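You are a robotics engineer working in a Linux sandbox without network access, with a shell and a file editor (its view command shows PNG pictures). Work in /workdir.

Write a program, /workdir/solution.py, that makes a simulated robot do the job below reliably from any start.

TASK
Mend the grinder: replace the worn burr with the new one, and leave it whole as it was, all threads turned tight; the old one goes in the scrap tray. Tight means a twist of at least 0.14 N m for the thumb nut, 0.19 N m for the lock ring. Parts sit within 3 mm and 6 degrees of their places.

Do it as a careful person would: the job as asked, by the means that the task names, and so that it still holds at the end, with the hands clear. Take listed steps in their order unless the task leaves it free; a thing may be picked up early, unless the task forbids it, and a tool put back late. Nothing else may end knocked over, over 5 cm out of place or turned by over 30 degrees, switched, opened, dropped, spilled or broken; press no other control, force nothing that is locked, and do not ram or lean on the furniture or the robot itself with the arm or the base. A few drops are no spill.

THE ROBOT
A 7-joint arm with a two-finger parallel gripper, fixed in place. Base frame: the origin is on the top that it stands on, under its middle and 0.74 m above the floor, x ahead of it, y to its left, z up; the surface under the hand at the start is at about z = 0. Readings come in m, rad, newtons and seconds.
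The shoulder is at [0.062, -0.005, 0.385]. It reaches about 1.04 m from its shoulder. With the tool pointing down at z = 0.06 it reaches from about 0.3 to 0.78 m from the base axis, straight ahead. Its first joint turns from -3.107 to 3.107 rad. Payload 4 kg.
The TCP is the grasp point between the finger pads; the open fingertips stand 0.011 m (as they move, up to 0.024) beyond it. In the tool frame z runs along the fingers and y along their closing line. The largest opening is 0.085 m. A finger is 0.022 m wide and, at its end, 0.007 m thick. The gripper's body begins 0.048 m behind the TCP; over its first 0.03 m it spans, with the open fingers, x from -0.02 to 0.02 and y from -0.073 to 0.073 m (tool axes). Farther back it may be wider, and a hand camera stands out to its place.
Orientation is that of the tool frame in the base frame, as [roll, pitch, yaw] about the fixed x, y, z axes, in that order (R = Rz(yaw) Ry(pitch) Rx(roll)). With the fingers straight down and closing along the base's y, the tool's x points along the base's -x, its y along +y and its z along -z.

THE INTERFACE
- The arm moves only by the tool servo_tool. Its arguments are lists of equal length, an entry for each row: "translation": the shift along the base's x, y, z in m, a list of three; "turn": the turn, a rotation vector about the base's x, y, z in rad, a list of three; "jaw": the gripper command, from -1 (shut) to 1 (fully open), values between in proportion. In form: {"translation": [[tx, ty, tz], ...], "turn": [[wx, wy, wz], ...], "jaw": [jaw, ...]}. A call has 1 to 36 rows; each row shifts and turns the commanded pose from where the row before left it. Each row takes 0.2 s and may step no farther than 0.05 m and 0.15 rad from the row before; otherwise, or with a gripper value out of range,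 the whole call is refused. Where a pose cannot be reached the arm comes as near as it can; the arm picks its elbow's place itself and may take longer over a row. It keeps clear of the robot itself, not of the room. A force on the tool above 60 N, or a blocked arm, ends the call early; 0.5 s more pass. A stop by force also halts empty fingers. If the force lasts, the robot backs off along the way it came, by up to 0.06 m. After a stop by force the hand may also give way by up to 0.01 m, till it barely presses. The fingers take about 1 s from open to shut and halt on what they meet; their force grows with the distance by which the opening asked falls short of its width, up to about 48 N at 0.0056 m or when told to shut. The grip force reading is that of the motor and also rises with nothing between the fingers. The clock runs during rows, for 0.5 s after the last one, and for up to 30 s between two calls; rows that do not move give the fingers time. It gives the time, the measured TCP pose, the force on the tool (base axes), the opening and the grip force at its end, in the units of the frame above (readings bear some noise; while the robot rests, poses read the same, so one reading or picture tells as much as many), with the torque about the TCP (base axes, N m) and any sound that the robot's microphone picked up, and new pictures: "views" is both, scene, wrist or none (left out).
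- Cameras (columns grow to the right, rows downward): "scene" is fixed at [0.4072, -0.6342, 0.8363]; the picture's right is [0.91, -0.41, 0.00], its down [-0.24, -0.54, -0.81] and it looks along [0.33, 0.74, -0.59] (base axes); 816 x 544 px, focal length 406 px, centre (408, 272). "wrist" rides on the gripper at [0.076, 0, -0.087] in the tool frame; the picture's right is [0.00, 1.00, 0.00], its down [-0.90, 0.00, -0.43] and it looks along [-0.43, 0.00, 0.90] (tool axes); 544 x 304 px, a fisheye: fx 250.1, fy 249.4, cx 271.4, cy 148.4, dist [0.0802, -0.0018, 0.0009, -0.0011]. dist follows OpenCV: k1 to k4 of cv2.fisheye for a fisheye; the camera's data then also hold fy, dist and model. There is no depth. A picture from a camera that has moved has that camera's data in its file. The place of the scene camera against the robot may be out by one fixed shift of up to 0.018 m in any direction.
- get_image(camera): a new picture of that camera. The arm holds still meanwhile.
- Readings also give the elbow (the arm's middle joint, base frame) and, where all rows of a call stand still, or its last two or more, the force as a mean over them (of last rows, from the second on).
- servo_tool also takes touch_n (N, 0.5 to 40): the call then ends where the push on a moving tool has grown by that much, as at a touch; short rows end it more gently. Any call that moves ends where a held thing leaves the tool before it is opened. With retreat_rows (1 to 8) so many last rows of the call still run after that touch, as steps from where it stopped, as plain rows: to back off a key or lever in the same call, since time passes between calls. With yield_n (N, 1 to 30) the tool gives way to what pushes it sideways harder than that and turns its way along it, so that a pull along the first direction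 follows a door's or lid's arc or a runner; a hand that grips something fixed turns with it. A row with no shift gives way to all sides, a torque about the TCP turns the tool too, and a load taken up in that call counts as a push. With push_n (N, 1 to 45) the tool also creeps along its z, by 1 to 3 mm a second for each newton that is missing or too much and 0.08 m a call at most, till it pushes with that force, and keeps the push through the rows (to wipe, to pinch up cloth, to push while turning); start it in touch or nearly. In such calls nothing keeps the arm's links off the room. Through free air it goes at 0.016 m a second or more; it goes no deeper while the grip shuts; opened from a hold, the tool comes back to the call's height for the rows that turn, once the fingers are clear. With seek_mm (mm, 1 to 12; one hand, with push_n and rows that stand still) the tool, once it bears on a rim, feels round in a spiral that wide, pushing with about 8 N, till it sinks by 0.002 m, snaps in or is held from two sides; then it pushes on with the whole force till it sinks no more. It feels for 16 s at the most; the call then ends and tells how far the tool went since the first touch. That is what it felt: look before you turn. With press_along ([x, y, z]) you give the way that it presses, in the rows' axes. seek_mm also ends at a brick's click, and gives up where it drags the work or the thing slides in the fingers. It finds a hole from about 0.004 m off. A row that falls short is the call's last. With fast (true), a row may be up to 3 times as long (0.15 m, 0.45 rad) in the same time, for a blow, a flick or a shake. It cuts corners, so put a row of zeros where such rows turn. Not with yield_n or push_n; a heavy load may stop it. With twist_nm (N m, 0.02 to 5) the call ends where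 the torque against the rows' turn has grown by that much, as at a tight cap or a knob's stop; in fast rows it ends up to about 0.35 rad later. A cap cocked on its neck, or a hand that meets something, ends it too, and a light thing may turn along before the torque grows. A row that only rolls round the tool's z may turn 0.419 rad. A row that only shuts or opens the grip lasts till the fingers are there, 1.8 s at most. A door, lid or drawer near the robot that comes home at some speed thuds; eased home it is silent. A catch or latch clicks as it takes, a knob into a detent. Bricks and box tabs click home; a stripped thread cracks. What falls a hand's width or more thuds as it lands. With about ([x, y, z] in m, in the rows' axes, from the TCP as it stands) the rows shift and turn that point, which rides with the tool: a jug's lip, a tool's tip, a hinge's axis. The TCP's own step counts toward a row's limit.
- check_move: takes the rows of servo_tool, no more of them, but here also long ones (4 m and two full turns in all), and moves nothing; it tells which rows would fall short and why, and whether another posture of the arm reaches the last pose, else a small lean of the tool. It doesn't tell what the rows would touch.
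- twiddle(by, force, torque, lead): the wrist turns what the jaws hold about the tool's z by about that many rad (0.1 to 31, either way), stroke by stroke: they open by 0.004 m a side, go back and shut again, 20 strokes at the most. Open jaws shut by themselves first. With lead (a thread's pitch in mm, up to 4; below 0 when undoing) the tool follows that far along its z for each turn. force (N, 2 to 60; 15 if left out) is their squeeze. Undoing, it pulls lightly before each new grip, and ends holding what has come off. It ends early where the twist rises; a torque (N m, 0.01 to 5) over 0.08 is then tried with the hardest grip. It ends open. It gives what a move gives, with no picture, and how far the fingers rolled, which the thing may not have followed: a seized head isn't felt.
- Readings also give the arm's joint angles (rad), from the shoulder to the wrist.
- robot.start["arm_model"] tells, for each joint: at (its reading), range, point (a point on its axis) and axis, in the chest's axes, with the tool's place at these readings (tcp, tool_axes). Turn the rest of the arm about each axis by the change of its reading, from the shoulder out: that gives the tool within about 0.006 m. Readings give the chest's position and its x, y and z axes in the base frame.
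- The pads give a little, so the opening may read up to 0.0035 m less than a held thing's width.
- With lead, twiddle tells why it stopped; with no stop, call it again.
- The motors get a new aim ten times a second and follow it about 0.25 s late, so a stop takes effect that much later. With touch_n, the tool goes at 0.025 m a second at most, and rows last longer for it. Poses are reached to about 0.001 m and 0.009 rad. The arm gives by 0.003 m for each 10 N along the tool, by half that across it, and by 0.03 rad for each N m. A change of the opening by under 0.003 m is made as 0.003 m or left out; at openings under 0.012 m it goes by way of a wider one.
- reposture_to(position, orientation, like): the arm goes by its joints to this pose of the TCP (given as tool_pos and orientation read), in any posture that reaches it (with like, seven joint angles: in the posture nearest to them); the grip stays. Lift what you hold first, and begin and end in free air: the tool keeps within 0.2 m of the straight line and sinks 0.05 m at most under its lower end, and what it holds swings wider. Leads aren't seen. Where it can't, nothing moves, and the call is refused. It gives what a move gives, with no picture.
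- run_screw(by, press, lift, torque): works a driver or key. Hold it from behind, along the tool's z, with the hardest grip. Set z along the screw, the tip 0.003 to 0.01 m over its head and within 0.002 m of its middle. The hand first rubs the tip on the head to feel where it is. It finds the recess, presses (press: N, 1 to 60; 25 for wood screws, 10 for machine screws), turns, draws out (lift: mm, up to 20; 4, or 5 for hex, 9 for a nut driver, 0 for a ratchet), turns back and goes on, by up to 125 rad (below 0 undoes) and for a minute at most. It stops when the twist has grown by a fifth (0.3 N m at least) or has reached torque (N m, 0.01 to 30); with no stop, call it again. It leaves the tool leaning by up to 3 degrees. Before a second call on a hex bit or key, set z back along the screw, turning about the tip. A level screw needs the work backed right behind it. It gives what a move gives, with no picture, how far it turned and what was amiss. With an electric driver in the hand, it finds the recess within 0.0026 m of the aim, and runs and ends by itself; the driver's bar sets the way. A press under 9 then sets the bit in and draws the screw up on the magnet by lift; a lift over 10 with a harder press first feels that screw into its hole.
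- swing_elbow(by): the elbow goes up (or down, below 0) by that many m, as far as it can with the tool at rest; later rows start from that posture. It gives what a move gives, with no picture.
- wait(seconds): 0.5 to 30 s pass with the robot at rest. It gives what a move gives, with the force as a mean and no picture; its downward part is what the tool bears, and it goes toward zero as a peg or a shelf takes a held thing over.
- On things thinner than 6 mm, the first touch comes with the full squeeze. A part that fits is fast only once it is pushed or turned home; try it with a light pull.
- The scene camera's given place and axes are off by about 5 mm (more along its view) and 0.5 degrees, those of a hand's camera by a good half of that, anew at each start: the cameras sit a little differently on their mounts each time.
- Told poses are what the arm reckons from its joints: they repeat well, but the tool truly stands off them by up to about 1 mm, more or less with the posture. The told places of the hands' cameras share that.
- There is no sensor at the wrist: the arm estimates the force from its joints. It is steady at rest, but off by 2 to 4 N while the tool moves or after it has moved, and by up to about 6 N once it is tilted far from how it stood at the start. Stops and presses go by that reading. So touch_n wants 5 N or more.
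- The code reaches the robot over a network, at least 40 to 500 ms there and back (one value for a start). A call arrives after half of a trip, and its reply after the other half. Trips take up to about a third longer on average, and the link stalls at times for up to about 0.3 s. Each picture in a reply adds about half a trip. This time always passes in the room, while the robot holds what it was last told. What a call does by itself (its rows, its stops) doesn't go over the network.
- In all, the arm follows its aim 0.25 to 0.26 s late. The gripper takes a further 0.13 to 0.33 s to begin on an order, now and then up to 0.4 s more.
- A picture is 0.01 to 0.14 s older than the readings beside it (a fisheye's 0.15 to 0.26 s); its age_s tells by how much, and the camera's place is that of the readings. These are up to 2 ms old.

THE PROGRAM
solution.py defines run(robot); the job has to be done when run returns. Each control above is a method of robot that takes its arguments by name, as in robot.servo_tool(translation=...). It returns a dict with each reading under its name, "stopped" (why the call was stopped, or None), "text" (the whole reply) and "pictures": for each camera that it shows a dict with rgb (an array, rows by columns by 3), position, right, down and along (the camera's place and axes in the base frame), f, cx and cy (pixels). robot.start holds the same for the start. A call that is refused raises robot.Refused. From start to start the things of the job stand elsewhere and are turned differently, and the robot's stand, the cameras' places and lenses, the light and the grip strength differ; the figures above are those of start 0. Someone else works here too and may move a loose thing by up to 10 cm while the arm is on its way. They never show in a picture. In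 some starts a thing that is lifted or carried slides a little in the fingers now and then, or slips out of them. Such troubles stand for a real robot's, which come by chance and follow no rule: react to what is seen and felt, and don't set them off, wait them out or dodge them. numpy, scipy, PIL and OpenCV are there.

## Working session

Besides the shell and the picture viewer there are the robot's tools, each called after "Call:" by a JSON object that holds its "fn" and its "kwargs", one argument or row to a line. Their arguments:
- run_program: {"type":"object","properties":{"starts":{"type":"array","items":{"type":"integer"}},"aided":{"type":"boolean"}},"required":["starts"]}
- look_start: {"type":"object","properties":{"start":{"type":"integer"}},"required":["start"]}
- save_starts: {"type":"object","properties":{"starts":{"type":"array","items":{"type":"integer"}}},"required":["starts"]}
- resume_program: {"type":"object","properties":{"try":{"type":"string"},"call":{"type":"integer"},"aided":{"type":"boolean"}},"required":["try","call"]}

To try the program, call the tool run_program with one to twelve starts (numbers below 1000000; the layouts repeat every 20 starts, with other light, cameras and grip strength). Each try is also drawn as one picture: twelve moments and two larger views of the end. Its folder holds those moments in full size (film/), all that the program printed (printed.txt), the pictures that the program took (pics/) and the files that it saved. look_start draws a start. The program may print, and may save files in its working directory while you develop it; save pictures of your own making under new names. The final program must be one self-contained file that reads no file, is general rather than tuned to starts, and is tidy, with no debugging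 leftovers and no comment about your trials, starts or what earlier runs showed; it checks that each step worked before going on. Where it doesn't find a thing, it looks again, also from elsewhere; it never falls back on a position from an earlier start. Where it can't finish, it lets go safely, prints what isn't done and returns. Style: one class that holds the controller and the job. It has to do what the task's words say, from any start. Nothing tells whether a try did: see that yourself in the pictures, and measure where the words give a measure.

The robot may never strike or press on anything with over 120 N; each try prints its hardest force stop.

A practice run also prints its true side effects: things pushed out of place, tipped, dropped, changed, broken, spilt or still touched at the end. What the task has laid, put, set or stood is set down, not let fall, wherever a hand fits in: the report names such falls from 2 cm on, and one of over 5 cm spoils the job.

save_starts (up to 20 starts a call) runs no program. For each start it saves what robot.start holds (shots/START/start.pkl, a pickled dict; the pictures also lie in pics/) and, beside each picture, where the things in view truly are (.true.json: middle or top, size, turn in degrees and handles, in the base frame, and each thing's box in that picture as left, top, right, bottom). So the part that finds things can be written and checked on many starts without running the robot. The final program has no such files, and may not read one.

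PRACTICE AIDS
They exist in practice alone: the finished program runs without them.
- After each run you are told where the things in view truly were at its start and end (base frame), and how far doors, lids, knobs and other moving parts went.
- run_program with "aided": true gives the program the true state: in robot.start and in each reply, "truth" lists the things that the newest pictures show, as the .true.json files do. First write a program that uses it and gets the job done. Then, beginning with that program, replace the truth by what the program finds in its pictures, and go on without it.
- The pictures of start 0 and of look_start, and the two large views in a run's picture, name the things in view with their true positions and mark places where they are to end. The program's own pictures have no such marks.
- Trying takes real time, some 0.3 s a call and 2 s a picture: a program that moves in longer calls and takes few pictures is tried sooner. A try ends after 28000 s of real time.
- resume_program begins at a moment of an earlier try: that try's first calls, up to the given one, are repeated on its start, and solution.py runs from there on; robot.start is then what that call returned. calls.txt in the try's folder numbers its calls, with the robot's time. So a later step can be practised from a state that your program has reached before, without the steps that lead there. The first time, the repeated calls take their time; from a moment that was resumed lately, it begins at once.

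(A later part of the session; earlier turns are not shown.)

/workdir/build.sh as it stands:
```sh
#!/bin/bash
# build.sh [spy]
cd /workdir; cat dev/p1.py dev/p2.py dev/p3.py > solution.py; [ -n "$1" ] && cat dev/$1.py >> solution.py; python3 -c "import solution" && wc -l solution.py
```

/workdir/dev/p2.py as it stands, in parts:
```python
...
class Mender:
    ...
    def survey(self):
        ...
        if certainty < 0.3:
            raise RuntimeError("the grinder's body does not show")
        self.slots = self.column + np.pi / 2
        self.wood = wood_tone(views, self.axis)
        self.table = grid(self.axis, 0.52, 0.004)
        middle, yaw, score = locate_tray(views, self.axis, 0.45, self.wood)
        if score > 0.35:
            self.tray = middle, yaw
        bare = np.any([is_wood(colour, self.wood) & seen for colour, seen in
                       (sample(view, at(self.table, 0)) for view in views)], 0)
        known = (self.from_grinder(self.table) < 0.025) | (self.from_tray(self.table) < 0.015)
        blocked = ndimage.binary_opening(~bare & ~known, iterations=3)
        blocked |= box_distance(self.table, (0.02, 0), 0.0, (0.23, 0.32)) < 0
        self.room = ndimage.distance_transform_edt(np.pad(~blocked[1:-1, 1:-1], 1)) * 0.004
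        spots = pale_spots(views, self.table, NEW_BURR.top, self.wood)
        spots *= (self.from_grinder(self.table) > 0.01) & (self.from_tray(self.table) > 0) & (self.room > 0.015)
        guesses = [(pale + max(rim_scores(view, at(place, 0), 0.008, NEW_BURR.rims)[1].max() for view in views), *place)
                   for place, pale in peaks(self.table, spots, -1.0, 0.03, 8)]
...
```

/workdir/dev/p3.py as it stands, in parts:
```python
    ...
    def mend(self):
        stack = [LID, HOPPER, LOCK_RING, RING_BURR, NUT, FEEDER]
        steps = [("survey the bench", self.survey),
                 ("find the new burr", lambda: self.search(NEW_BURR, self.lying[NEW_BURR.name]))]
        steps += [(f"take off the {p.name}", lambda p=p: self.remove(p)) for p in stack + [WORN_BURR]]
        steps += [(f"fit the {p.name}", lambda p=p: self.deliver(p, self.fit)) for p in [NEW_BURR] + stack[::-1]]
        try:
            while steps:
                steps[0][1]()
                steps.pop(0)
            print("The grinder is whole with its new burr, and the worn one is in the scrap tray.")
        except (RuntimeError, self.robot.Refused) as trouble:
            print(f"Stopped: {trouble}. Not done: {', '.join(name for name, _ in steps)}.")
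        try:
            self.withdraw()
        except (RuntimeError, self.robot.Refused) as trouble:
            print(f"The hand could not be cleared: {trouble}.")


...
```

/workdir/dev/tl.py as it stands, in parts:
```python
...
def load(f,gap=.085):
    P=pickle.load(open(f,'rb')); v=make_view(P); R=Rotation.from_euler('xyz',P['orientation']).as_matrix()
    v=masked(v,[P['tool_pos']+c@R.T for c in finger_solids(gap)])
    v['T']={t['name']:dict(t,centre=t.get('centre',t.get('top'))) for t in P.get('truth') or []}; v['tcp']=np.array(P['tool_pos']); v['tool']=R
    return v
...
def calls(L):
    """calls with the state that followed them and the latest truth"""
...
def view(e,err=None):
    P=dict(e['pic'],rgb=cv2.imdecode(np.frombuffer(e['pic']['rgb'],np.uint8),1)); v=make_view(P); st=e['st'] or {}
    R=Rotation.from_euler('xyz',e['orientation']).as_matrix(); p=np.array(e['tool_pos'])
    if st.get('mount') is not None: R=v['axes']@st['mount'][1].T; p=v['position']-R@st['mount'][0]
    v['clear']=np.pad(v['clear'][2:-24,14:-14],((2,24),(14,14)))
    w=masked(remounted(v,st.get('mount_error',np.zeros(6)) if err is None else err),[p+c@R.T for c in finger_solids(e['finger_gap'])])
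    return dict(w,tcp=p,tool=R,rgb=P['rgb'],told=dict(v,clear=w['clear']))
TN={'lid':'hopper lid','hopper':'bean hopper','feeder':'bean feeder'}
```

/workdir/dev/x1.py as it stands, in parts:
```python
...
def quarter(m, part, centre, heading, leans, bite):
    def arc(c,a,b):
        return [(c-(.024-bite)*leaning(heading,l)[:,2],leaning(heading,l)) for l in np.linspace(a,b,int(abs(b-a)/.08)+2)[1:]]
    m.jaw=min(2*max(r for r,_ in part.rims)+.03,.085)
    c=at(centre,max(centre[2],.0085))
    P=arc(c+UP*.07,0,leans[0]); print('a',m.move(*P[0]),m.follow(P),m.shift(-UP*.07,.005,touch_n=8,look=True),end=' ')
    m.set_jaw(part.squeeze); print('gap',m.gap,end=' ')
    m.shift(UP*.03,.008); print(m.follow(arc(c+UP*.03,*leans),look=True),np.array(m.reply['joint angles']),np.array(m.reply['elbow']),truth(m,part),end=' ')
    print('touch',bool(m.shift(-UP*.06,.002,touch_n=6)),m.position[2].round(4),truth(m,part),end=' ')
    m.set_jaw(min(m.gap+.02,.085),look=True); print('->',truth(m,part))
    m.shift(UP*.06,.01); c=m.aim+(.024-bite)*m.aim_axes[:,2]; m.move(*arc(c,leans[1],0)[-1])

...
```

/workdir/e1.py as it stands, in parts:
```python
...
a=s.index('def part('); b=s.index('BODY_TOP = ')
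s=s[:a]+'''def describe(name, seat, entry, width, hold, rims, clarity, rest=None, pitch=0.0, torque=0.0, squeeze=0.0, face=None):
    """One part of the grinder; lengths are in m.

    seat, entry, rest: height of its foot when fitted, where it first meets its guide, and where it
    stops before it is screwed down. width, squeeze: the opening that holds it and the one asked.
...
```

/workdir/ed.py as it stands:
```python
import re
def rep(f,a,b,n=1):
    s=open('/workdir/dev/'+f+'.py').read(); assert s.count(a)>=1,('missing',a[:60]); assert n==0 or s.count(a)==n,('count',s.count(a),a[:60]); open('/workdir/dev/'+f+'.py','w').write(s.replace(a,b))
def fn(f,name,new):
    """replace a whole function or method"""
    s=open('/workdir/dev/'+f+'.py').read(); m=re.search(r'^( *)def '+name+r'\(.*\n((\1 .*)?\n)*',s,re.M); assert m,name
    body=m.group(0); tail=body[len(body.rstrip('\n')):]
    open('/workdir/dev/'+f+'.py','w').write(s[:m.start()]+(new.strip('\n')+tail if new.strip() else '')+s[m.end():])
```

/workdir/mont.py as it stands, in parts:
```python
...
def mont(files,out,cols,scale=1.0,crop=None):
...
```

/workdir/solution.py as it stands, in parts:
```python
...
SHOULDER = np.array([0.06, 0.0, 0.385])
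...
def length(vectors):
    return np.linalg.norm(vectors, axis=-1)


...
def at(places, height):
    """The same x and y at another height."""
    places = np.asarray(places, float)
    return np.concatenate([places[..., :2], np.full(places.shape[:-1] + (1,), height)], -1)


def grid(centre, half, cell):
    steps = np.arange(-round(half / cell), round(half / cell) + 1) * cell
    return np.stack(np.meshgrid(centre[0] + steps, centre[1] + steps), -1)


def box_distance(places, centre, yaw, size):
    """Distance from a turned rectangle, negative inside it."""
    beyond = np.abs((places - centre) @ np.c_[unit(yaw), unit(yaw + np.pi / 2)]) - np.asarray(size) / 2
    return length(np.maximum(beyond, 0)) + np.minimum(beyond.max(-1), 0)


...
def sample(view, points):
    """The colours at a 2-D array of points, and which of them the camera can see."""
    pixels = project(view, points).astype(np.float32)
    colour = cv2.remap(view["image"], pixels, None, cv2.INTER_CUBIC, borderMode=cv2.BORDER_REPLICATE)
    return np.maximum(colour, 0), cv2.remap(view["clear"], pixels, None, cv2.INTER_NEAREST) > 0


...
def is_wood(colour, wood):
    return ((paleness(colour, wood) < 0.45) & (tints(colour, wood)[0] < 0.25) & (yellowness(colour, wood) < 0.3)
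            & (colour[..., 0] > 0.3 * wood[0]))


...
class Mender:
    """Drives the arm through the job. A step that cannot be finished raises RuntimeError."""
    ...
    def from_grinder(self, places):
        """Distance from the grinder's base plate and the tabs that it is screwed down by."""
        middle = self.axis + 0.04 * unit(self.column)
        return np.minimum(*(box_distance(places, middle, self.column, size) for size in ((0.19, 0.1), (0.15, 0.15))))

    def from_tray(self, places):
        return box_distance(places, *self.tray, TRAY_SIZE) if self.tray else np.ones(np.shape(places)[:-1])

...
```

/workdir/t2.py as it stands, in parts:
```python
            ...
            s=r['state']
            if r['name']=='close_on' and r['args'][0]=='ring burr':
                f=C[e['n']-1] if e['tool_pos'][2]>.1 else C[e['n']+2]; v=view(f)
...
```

```bash
cd /workdir; head -18 runs/023_start40/printed.txt | cut -c1-330; python3 - <<'E'
from dev.tl import *
C=calls(log('023_start40'))
for e in C:
    if 'pic' in e and e['stack'][-1:]==['test']: print(e['n'],end=' ')
print()
for e in C:
    if e['stopped'] and 'touch' not in e['stopped']: print(e['n'],e['stack'][-3:],e['stopped'][:200],e['tool_pos'],e['joint angles'])
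E
```

```text
== hopper 3
a None None None gap 0.0573 None [ 0.162  1.602 -0.951  1.028  0.059  1.157  1.981] [0.476 0.06  0.377] ([0.375, 0.476, 0.061], 90, 55.0) touch True 0.0333 ([0.376, 0.476, 0.029], 90, 56.0) -> ([0.376, 0.477, 0.029], 90, 52.0)
a None None None gap 0.0573 None [ 0.173  1.6   -0.935  1.009  0.04   1.171  1.991] [0.476 0.065 0.377] ([0.378, 0.477, 0.06], 180, -36.0) touch True 0.0352 ([0.377, 0.477, 0.03], 180, -36.0) -> ([0.377, 0.477, 0.03], 180, -36.0)
a None None None gap 0.0573 None [ 0.175  1.595 -0.927  1.011  0.033  1.169  1.991] [0.476 0.066 0.38 ] ([0.378, 0.477, 0.061], 90, 52.0) touch True 0.0333 ([0.378, 0.477, 0.029], 90, 44.0) -> ([0.378, 0.476, 0.029], 90, 53.0)
a None None None gap 0.0568 None [ 0.176  1.588 -0.915  1.012  0.023  1.169  1.998] [0.476 0.066 0.382] ([0.379, 0.476, 0.06], 0, 141.0) touch True 0.035 ([0.379, 0.476, 0.03], 0, 141.0) -> ([0.379, 0.476, 0.03], 0, 141.0)
== lid 98
a None None None gap 0.0175 None [ 0.154  1.634 -0.97   0.988  0.094  1.19   1.983] [0.477 0.056 0.364] ([0.376, 0.473, 0.014], 0, 133.0) touch True 0.0492 ([0.376, 0.473, 0.014], 0, 133.0) -> ([0.369, 0.465, 0.014], 0, 133.0)
a None None None gap 0.0175 None [ 0.131  1.621 -0.956  1.037  0.087  1.169  1.991] [0.478 0.047 0.369] ([0.367, 0.466, 0.043], 90, 54.0) touch True 0.0412 ([0.368, 0.466, 0.029], 90, 53.0) -> ([0.367, 0.465, 0.029], 90, 53.0)
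a None None None gap 0.0573 None [ 0.12   1.593 -0.965  1.072  0.086  1.157  1.969] [0.479 0.042 0.381] ([0.367, 0.465, 0.06], 180, -28.0) touch True 0.0256 ([0.368, 0.465, 0.014], 180, -28.0) -> ([0.368, 0.465, 0.014], 180, -28.0)
a None None None gap 0.0573 None [ 0.126  1.621 -0.965  1.047  0.101  1.157  1.983] [0.478 0.045 0.369] ([0.369, 0.465, 0.045], 90, 53.0) touch True 0.0397 ([0.369, 0.465, 0.029], 90, 52.0) -> ([0.369, 0.465, 0.029], 90, 53.0)
the arm was stopped on its way (stopped in row 7: the force on the tool passed its limit at 86 N (the readings are from after the stop); the commanded pose is now the measured one)
== lock ring 213
a None None None gap 0.0592 None [ 0.143  1.681 -0.89   0.593 -0.035  1.395  1.991] [0.476 0.052 0.344] ([0.519, 0.44, 0.049], 89, -142.0) touch True 0.0352 ([0.519, 0.441, 0.03], 90, -141.0) -> ([0.523, 0.445, 0.03], 90, -140.0)
a None None None gap 0.0595 None [ 0.15   1.686 -0.967  0.559  0.04   1.421  1.946] [0.475 0.055 0.342] ([0.523, 0.445, 0.061], 180, -55.0) touch True 0.0238 ([0.523, 0.445, 0.018], 180, -55.0) -> ([0.523, 0.445, 0.018], 180, -55.0)
a None None None gap 0.0592 None [ 0.141  1.719 -1.038  0.552  0.12   1.412  1.936] [0.474 0.051 0.328] ([0.523, 0.444, 0.049], 90, -137.0) touch True 0.0344 ([0.523, 0.445, 0.03], 90, -127.0) -> ([0.525, 0.445, 0.03], 90, -140.0)
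a None None None gap 0.0592 None [ 0.136  1.721 -1.122  0.548  0.199  1.433  1.897] [0.474 0.047 0.328] ([0.525, 0.444, 0.061], 0, 133.0) touch True 0.0239 ([0.526, 0.445, 0.018], 0, 133.0) -> ([0.525, 0.445, 0.018], 0, 133.0)
== feeder 309
a None None None gap 0.0 None [-2.613  2.044 -1.14   2.429  1.932  0.771  0.316] [-0.27  -0.182  0.198] ([0.297, -0.188, 0.005], 0, 14.0) touch True 0.0321 ([0.297, -0.188, 0.004], 0, 14.0) -> ([0.299, -0.197, 0.004], 0, 14.0)
27 29 31 33 45 47 49 51 63 65 67 69 81 83 123 125 127 129 141 143 145 147 159 161 163 165 177 179 238 240 242 244 256 258 260 262 274 276 278 280 292 294 334 337 339 341 353 356 358 360 401 403 405 407 419 421 423 425 437 439 441 443 455 457 498 500 502 504 517 519 521 523 
13 ['set_down', 'lower', 'shift'] stopped in row 16: the force on the tool changed by as much as was asked; the commanded pose now lies on the row's line, as far along as the tool got [0.3738, 0.4762, 0.0566] [0.833, 1.059, -0.293, 1.375, 0.38, 0.759, 1.227]
22 ['test', 'quarter', 'shift'] stopped in row 19: the force on the tool changed by as much as was asked; the commanded pose now lies on the row's line, as far along as the tool got [0.3837, 0.4696, 0.0333] [0.178, 1.662, -0.939, 0.976, 0.07, 1.161, 2.016]
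40 ['test', 'quarter', 'shift'] stopped in row 18: the force on the tool changed by as much as was asked; the commanded pose now lies on the row's line, as far along as the tool got [0.3851, 0.4706, 0.0352] [0.188, 1.656, -0.923, 0.962, 0.051, 1.173, 2.023]
58 ['test', 'quarter', 'shift'] stopped in row 20: the force on the tool changed by as much as was asked; the commanded pose now lies on the row's line, as far along as the tool got [0.3862, 0.4699, 0.0333] [0.19, 1.655, -0.916, 0.96, 0.045, 1.173, 2.026]
76 ['test', 'quarter', 'shift'] stopped in row 17: the force on the tool changed by as much as was asked; the commanded pose now lies on the row's line, as far along as the tool got [0.3875, 0.4693, 0.035] [0.19, 1.644, -0.904, 0.963, 0.035, 1.171, 2.03]
95 ['set_down', 'lower', 'shift'] stopped in row 16: the force on the tool changed by as much as was asked; the commanded pose now lies on the row's line, as far along as the tool got [0.5788, 0.1001, 0.056] [0.241, 0.972, 0.091, 1.553, -0.134, 0.627, 0.113]
109 ['set_down', 'lower', 'shift'] stopped in row 15: the force on the tool changed by as much as was asked; the commanded pose now lies on the row's line, as far along as the tool got [0.3737, 0.4763, 0.0389] [0.82, 1.098, -0.318, 1.368, 0.429, 0.745, 1.194]
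116 ['test', 'quarter', 'shift'] stopped in row 4: the held thing left the tool; the commanded pose is now the measured one [0.3656, 0.4831, 0.0649] [1.234, 1.154, -0.056, 1.206, 0.623, 1.072, 0.838]
118 ['test', 'quarter', 'shift'] stopped in row 6: the force on the tool changed by as much as was asked; the commanded pose now lies on the row's line, as far along as the tool got [0.3915, 0.4629, 0.0492] [0.159, 1.646, -0.967, 0.974, 0.096, 1.192, 1.99]
136 ['test', 'quarter', 'shift'] stopped in row 10: the force on the tool changed by as much as was asked; the commanded pose now lies on the row's line, as far along as the tool got [0.3865, 0.4518, 0.0412] [0.138, 1.651, -0.951, 1.005, 0.093, 1.178, 2.011]
154 ['test', 'quarter', 'shift'] stopped in row 26: the force on the tool changed by as much as was asked; the commanded pose now lies on the row's line, as far along as the tool got [0.3843, 0.4519, 0.0256] [0.141, 1.676, -0.948, 1.0, 0.103, 1.161, 2.019]
172 ['test', 'quarter', 'shift'] stopped in row 11: the force on the tool changed by as much as was asked; the commanded pose now lies on the row's line, as far along as the tool got [0.3848, 0.452, 0.0397] [0.133, 1.649, -0.958, 1.025, 0.108, 1.157, 2.0]
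211 ['pick', 'search', 'travel'] stopped in row 7: the force on the tool passed its limit at 86 N (the readings are from after the stop); the commanded pose is now the measured one [-0.0095, 0.4718, 0.2266] [1.688, 0.632, -0.08, 1.588, 0.101, 0.993, -1.211]
224 ['set_down', 'lower', 'shift'] stopped in row 15: the force on the tool changed by as much as was asked; the commanded pose now lies on the row's line, as far along as the tool got [0.5187, 0.4402, 0.0371] [0.635, 1.222, -0.311, 1.03, 0.361, 0.949, 1.295]
233 ['test', 'quarter', 'shift'] stopped in row 13: the force on the tool changed by as much as was asked; the commanded pose now lies on the row's line, as far along as the tool got [0.5267, 0.4311, 0.0352] [0.162, 1.723, -0.887, 0.536, -0.033, 1.414, 2.012]
251 ['test', 'quarter', 'shift'] stopped in row 25: the force on the tool changed by as much as was asked; the commanded pose now lies on the row's line, as far along as the tool got [0.5315, 0.4352, 0.0238] [0.194, 1.772, -0.956, 0.436, 0.04, 1.459, 1.997]
269 ['test', 'quarter', 'shift'] stopped in row 14: the force on the tool changed by as much as was asked; the commanded pose now lies on the row's line, as far along as the tool got [0.5314, 0.4349, 0.0344] [0.166, 1.761, -1.035, 0.485, 0.119, 1.435, 1.963]
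287 ['test', 'quarter', 'shift'] stopped in row 25: the force on the tool changed by as much as was asked; the commanded pose now lies on the row's line, as far along as the tool got [0.5339, 0.4351, 0.0239] [0.185, 1.803, -1.114, 0.415, 0.195, 1.471, 1.967]
306 ['set_down', 'lower', 'shift'] stopped in row 16: the force on the tool changed by as much as was asked; the commanded pose now lies on the row's line, as far along as the tool got [0.4904, -0.0321, 0.0372] [-0.154, 0.913, -0.105, 1.902, 0.229, 0.342, -0.201]
320 ['set_down', 'lower', 'shift'] stopped in row 15: the force on the tool changed by as much as was asked; the commanded pose now lies on the row's line, as far along as the tool got [0.3023, -0.1839, 0.0259] [-0.632, 0.892, 0.023, 2.327, 0.154, -0.082, 0.588]
326 ['test', 'quarter', 'set_jaw'] stopped in row 1: the held thing left the tool; the commanded pose is now the measured one [0.3159, -0.183, 0.0312] [-0.29, 1.028, 0.152, 1.855, 0.162, 0.735, 0.353]
329 ['test', 'quarter', 'shift'] stopped in row 12: the force on the tool changed by as much as was asked; the commanded pose now lies on the row's line, as far along as the tool got [0.2869, -0.1907, 0.0321] [-2.56, 1.939, -0.979, 2.396, 2.046, 0.56, 0.248]
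346 ['test', 'quarter', 'shift'] stopped in row 3: the held thing left the tool; the commanded pose is now the measured one [0.3111, -0.1964, 0.0443] [-0.972, 1.262, -0.881, 1.834, 1.098, 1.297, -0.445]
348 ['test', 'quarter', 'shift'] stopped in row 13: the force on the tool changed by as much as was asked; the commanded pose now lies on the row's line, as far along as the tool got [0.2797, -0.1999, 0.0302] [-2.627, 1.897, -0.867, 2.307, 1.742, 0.339, 0.637]
373 ['set_down', 'lower', 'shift'] stopped in row 16: the force on the tool changed by as much as was asked; the commanded pose now lies on the row's line, as far along as the tool got [0.5543, 0.2961, 0.0261] [0.108, 1.337, -0.939, 1.319, 1.133, 1.052, -0.686]
387 ['set_down', 'lower', 'shift'] stopped in row 15: the force on the tool changed by as much as was asked; the commanded pose now lies on the row's line, as far along as the tool got [0.5312, -0.1485, 0.0416] [-0.78, 1.168, -0.822, 1.663, 1.112, 0.852, -0.852]
396 ['test', 'quarter', 'shift'] stopped in row 14: the force on the tool changed by as much as was asked; the commanded pose now lies on the row's line, as far along as the tool got [0.5174, -0.1448, 0.03] [-0.035, 1.515, 0.267, 2.384, -0.082, -1.754, -0.372]
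414 ['test', 'quarter', 'shift'] stopped in row 17: the force on the tool changed by as much as was asked; the commanded pose now lies on the row's line, as far along as the tool got [0.5201, -0.1446, 0.0249] [-0.019, 1.525, 0.281, 2.368, -0.087, -1.742, -0.396]
432 ['test', 'quarter', 'shift'] stopped in row 16: the force on the tool changed by as much as was asked; the commanded pose now lies on the row's line, as far along as the tool got [0.5231, -0.1461, 0.0244] [-0.003, 1.525, 0.302, 2.36, -0.089, -1.73, -0.422]
450 ['test', 'quarter', 'shift'] stopped in row 18: the force on the tool changed by as much as was asked; the commanded pose now lies on the row's line, as far along as the tool got [0.526, -0.1478, 0.0229] [-0.028, 1.522, 0.281, 2.346, -0.084, -1.728, -0.387]
469 ['set_down', 'lower', 'shift'] stopped in row 15: the force on the tool changed by as much as was asked; the commanded pose now lies on the row's line, as far along as the tool got [0.3864, -0.0682, 0.0416] [-0.253, 0.845, -0.058, 2.234, 0.579, 0.077, -0.567]
483 ['set_down', 'lower', 'shift'] stopped in row 15: the force on the tool changed by as much as was asked; the commanded pose now lies on the row's line, as far along as the tool got [0.291, -0.1847, 0.0468] [-0.641, 0.824, 0.051, 2.363, 0.646, -0.059, 0.105]
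493 ['test', 'quarter', 'shift'] stopped in row 10: the force on the tool changed by as much as was asked; the commanded pose now lies on the row's line, as far along as the tool got [0.2864, -0.1875, 0.0442] [-1.838, 1.819, -1.452, 2.524, 2.004, 1.422, -0.609]
512 ['test', 'quarter', 'shift'] stopped in row 10: the force on the tool changed by as much as was asked; the commanded pose now lies on the row's line, as far along as the tool got [0.2996, -0.1887, 0.044] [-1.895, 1.881, -1.456, 2.52, 2.054, 1.388, -0.538]
536 ['set_down', 'lower', 'shift'] stopped in row 16: the force on the tool changed by as much as was asked; the commanded pose now lies on the row's line, as far along as the tool got [0.4747, 0.3727, 0.0413] [0.227, 1.368, -1.093, 1.403, 1.262, 1.147, -0.785]
```

```bash
cd /workdir; python3 - <<'E'
from dev.tl import *
C=calls(log('023_start40'))
sv=next(x for e in C for x in e['rets'] if x['name']=='survey'); room=sv['room']; ax=sv['state']['axis']
im=cv2.applyColorMap(u8(room*1200),cv2.COLORMAP_JET)[...,::-1].copy(); im[room==0]=0
im=cv2.resize(im,None,fx=2,fy=2,interpolation=0)
px=lambda p:tuple(int(v) for v in (np.array(p)-ax+.52)/.002)
cv2.circle(im,px((-.0095,.4718)),5,(255,255,255),-1); cv2.circle(im,px(ax),5,(255,0,255),-1)
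L=[im[::-1].copy()]
for n in (206,208,210,212,123,141,238,256):
    if 'pic' in C[n]: L.append(view(C[n])['rgb']); print(n,C[n]['tool_pos'])
print(C[-1]['T']['leaflet'])
mont(L,'v/a.png',3)
E
```

```text
208 [0.7499, 0.4643, 0.1694]
212 [-0.0099, 0.4725, 0.2282]
123 [0.3694, 0.4646, 0.1696]
141 [0.3677, 0.4645, 0.1704]
238 [0.5236, 0.4446, 0.1693]
256 [0.5237, 0.4439, 0.1695]
{'name': 'leaflet', 'centre': [0.012, 0.36, 0.133], 'size': [0.42, 0.193, 0.265], 'yaw': -9.0, 'tilt': 0, 'foot_top_z': [0.0, 0.265]}
```

View /workdir/v/a.png

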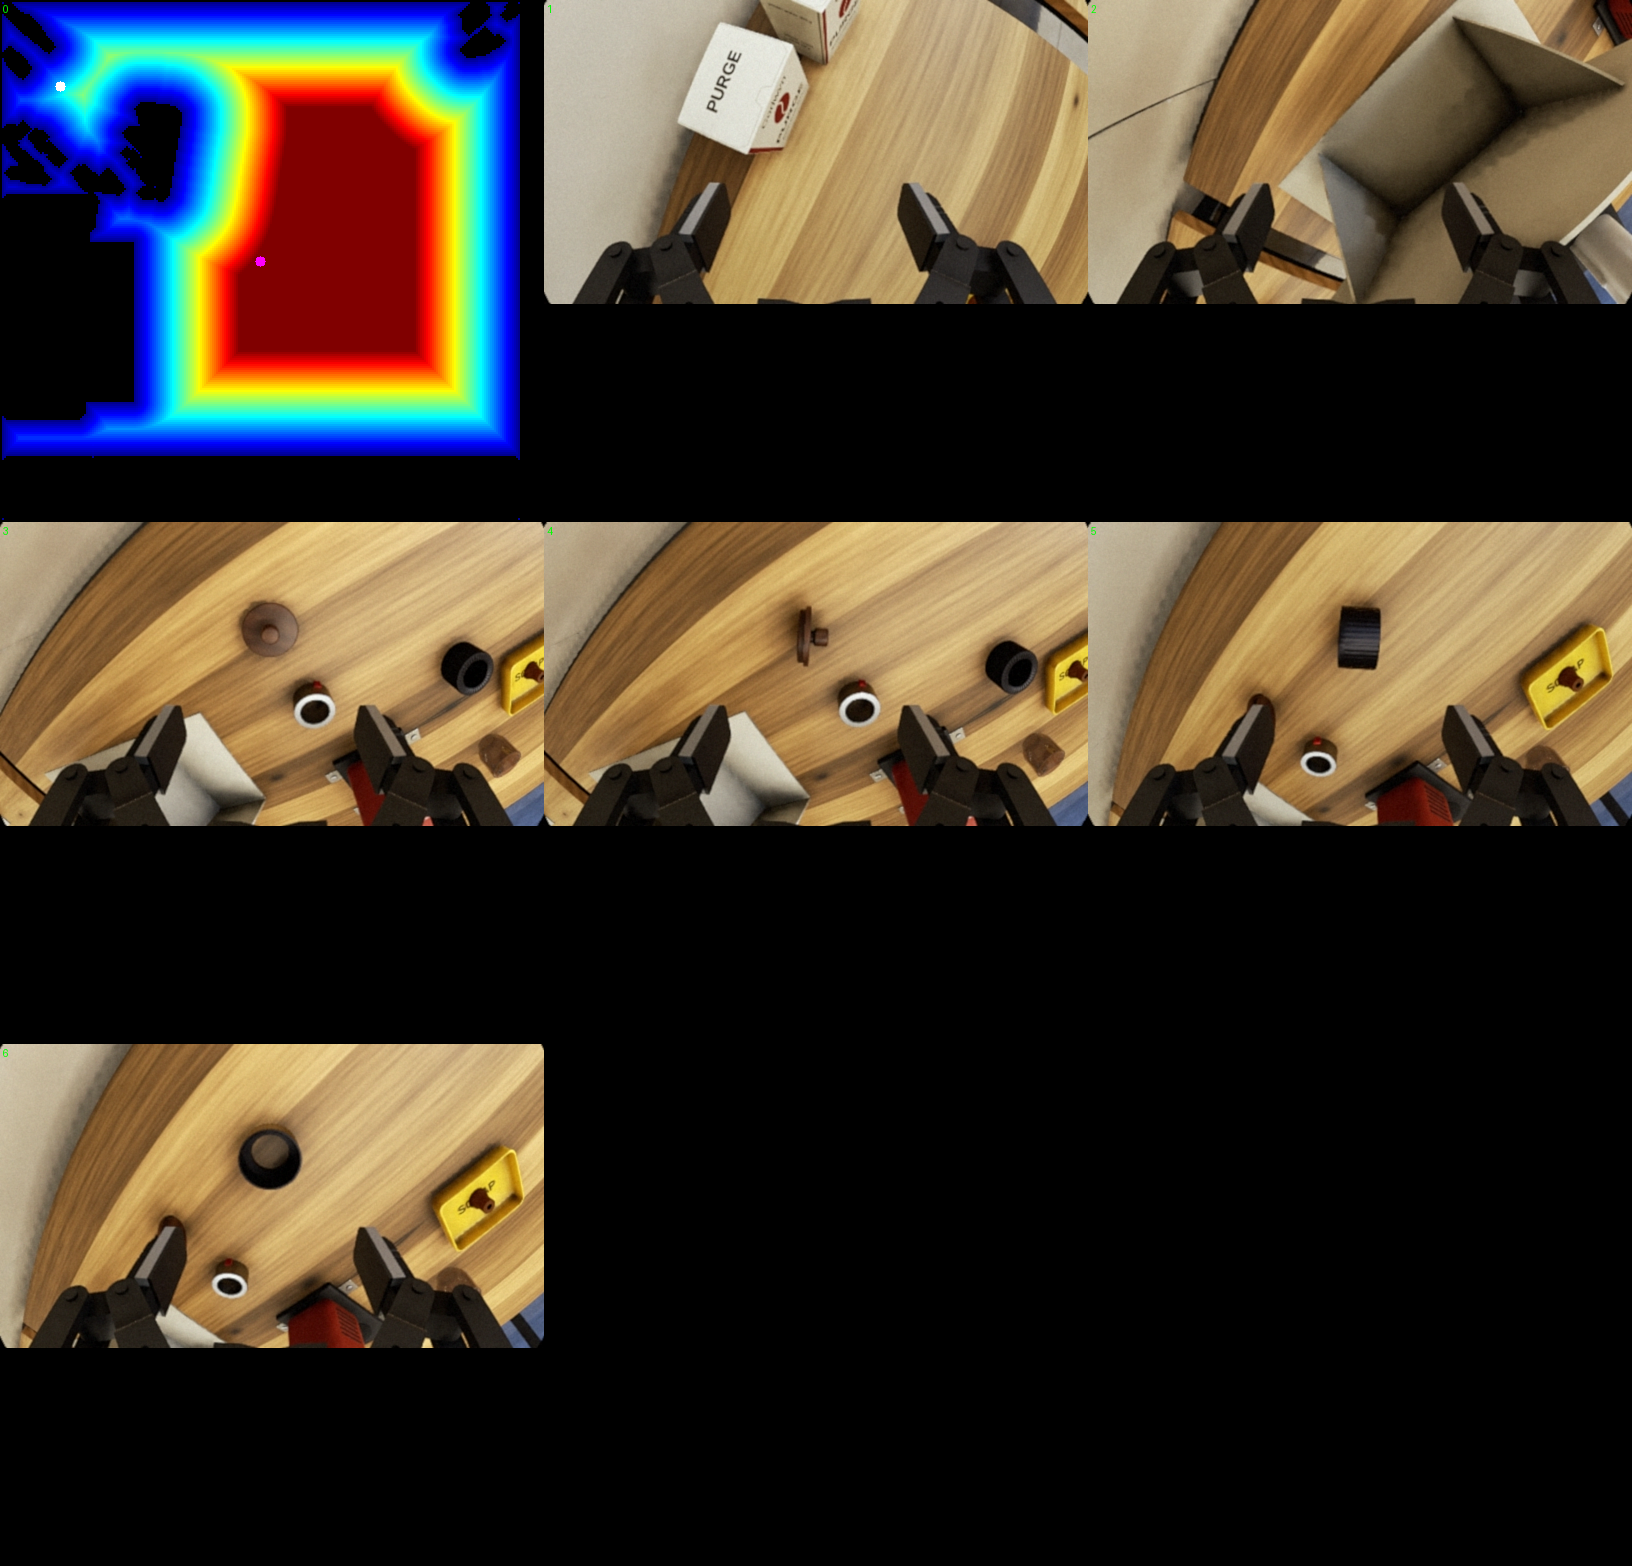

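```bash
cd /workdir && cat > t6.py <<'E'
from dev.tl import *
import os
if not os.path.exists('v/surveys.pkl'):
    D={}
    for run in sorted(r for r in os.listdir('runs') if r[:3] in('019','020')):
        C=calls(log(run)); sv=next(x for e in C for x in e['rets'] if x['name']=='survey'); st=sv['state']
        V=[view(e,st['mount_error']) for e in C[:16] if 'views_round' in e['stack'] and 'pic' in e]
        for v in V: v.pop('told'); v.pop('rgb')
        obs={(t['name'],tuple(t['centre'])):t for e in C for t in e.get('truth') or [] if t['name']=='leaflet' or 'carton' in t['name']}
        parks=[r['lying'] for e in C for r in e['rets'] if r['name']=='scrap']
        D[run]=dict(V=V,st=st,obs=list(obs.values()),parks=parks[-1] if parks else {})
    pickle.dump(D,open('v/surveys.pkl','wb'))
D=pickle.load(open('v/surveys.pkl','rb'))
import solution as S
L=[]
for run,d in D.items():
    m=S.Mender.__new__(S.Mender); vars(m).update(d['st']); T=grid(m.axis,.52,.004); out=[]
    W=[is_wood(c,m.wood)&s for c,s in (sample(v,at(T,0)) for v in d['V'])]
    known=(m.from_grinder(T)<.025)|(m.from_tray(T)<.015)
    true=np.min([box_distance(T,np.array(o['centre'][:2]),np.radians(o['yaw']),o['size'][:2]) for o in d['obs']],0)
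    for k,bare in enumerate([np.any(W,0), np.any([ndimage.uniform_filter(w*1.0,9)>.9 for w in W],0), np.any([ndimage.uniform_filter(w*1.0,15)>.75 for w in W],0)]):
        blocked=ndimage.binary_opening(~bare&~known,iterations=3 if k!=1 else 7)|(box_distance(T,(0.02,0),0.0,(0.23,0.32))<0)
        room=ndimage.distance_transform_edt(np.pad(~blocked[1:-1,1:-1],1))*.004
        out.append((room[true<0].max() if (true<0).any() else 0, true[room>.11].min(), (room>.11).sum()*16e-6))
        if k==int(sys.argv[1]):
            im=u8(np.dstack([room*1500]*3)); im[room==0]=(0,0,120); im[np.abs(true)<.003]=(255,0,0); im[np.abs(m.from_grinder(T))<.003]=(255,0,255); im[np.abs(m.from_tray(T))<.003]=(200,200,0)
            for p in d['parks'].values(): im[length(T-p[:2])<.02]=(0,160,0)
            im[np.abs(length(T-SHOULDER[:2])-.52)<.002]=(0,200,255)
            L.append(im[::-1].copy())
    print(run,np.array(out).ravel())
mont(L,'v/a.png',6)
E
./build.sh; python3 t6.py 2
```

```text
1022 solution.py
019_start21 [ 0.12 -0.02  0.38  0.05  0.06  0.35  0.06  0.05  0.36]
019_start23 [0.07 0.05 0.33 0.01 0.09 0.31 0.02 0.09 0.3 ]
019_start24 [0.07 0.05 0.37 0.02 0.11 0.35 0.01 0.1  0.35]
019_start25 [0.07 0.07 0.33 0.02 0.09 0.3  0.02 0.08 0.3 ]
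019_start26 [ 0.11 -0.    0.37  0.04  0.08  0.34  0.04  0.07  0.34]
019_start29 [0.07 0.09 0.38 0.01 0.11 0.35 0.01 0.11 0.35]
019_start30 [0.05 0.08 0.39 0.01 0.09 0.36 0.02 0.09 0.35]
019_start31 [0.08 0.05 0.34 0.05 0.09 0.29 0.01 0.1  0.29]
019_start32 [ 0.12 -0.01  0.39  0.04  0.08  0.35  0.04  0.08  0.34]
019_start34 [0.04 0.1  0.38 0.04 0.09 0.36 0.01 0.11 0.36]
019_start35 [0.11 0.02 0.38 0.03 0.08 0.34 0.04 0.07 0.34]
019_start36 [0.06 0.06 0.38 0.04 0.08 0.35 0.03 0.08 0.35]
020_start23 [0.06 0.07 0.33 0.02 0.09 0.31 0.02 0.08 0.31]
020_start34 [0.07 0.06 0.38 0.02 0.11 0.36 0.01 0.1  0.36]
020_start36 [0.09 0.02 0.39 0.03 0.08 0.36 0.03 0.08 0.35]
020_start37 [0.06 0.06 0.37 0.03 0.08 0.35 0.04 0.07 0.35]
020_start38 [0.03 0.1  0.41 0.01 0.11 0.38 0.   0.11 0.37]
020_start40 [0.09 0.07 0.35 0.03 0.08 0.33 0.03 0.08 0.33]
020_start42 [ 0.11 -0.    0.36  0.04  0.07  0.32  0.05  0.06  0.32]
020_start47 [0.04 0.1  0.39 0.03 0.11 0.37 0.01 0.11 0.37]
020_start48 [ 0.12 -0.01  0.4   0.04  0.08  0.37  0.05  0.07  0.37]
020_start50 [ 0.12 -0.01  0.41  0.04  0.07  0.38  0.04  0.07  0.38]
020_start53 [0.05 0.07 0.35 0.03 0.08 0.33 0.03 0.07 0.33]
020_start59 [0.04 0.1  0.42 0.04 0.11 0.4  0.02 0.11 0.41]
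```

View /workdir/v/a.png

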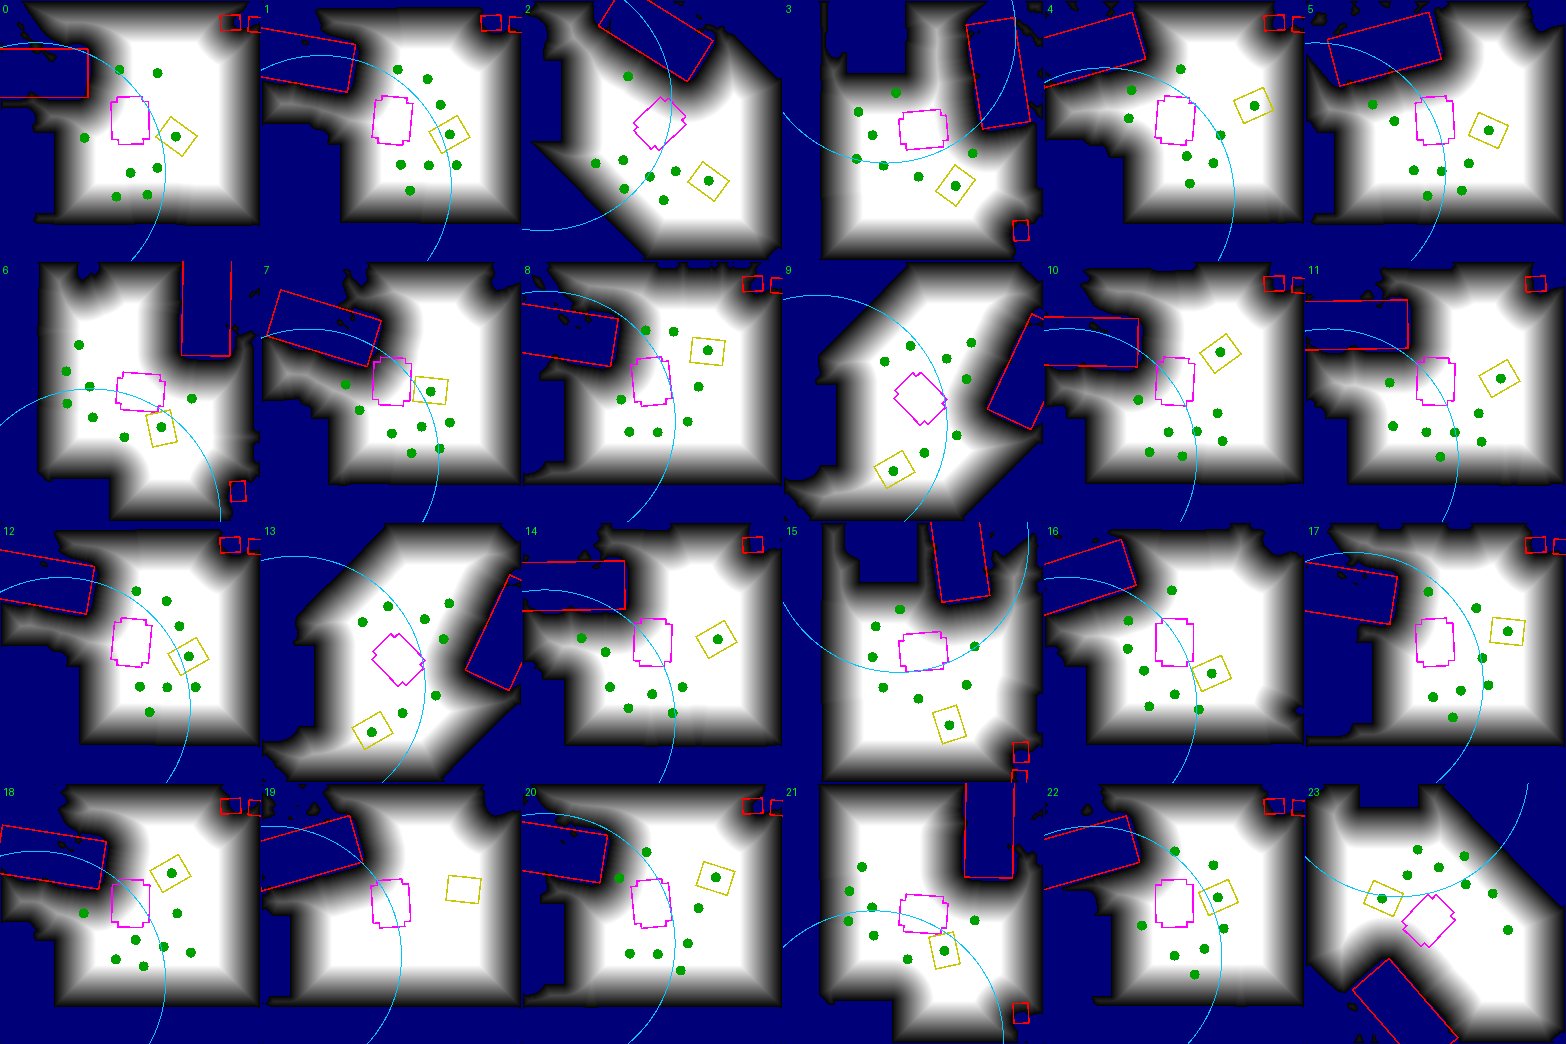

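```bash
cd /workdir && python3 - <<'E'
from ed import *
rep('p2','''        bare = np.any([is_wood(colour, self.wood) & seen for colour, seen in
                       (sample(view, at(self.table, 0)) for view in views)], 0)''','''        bare = np.any([ndimage.uniform_filter(1.0 * (is_wood(colour, self.wood) & seen), 15) > 0.75
                       for colour, seen in (sample(view, at(self.table, 0)) for view in views)], 0)''')
from dev.tl import *
L=[]
for run,ns in (('023_start40',[(27,'bean hopper'),(45,'bean hopper'),(81,'bean hopper'),(141,'hopper lid'),(159,'hopper lid'),(238,'lock ring'),(256,'lock ring'),(292,'lock ring'),(401,'new burr'),(403,'new burr'),(405,'new burr'),(419,'new burr'),(334,'bean feeder')]),('022_start40',[(31,'ring burr'),(45,'ring burr')])):
    C=calls(log(run))
    for n,nm in ns:
        v=view(C[n]); t=C[n]['T'][nm]; c=np.array(t['centre'])
        s=c-v['position']; s/=length(s); a=np.cross(s,v['axes'][:,1]); a/=-length(a); b=np.cross(s,a)
        g=grid((0,0),.04,.00025); im=u8(sample(v,c+g[...,:1]*a+g[...,1:]*b)[0]); im[::40,::4]=im[::4,::40]=(0,255,255); L.append(im)
mont(L,'v/a.png',5)
E
```

```text
(no output)
```

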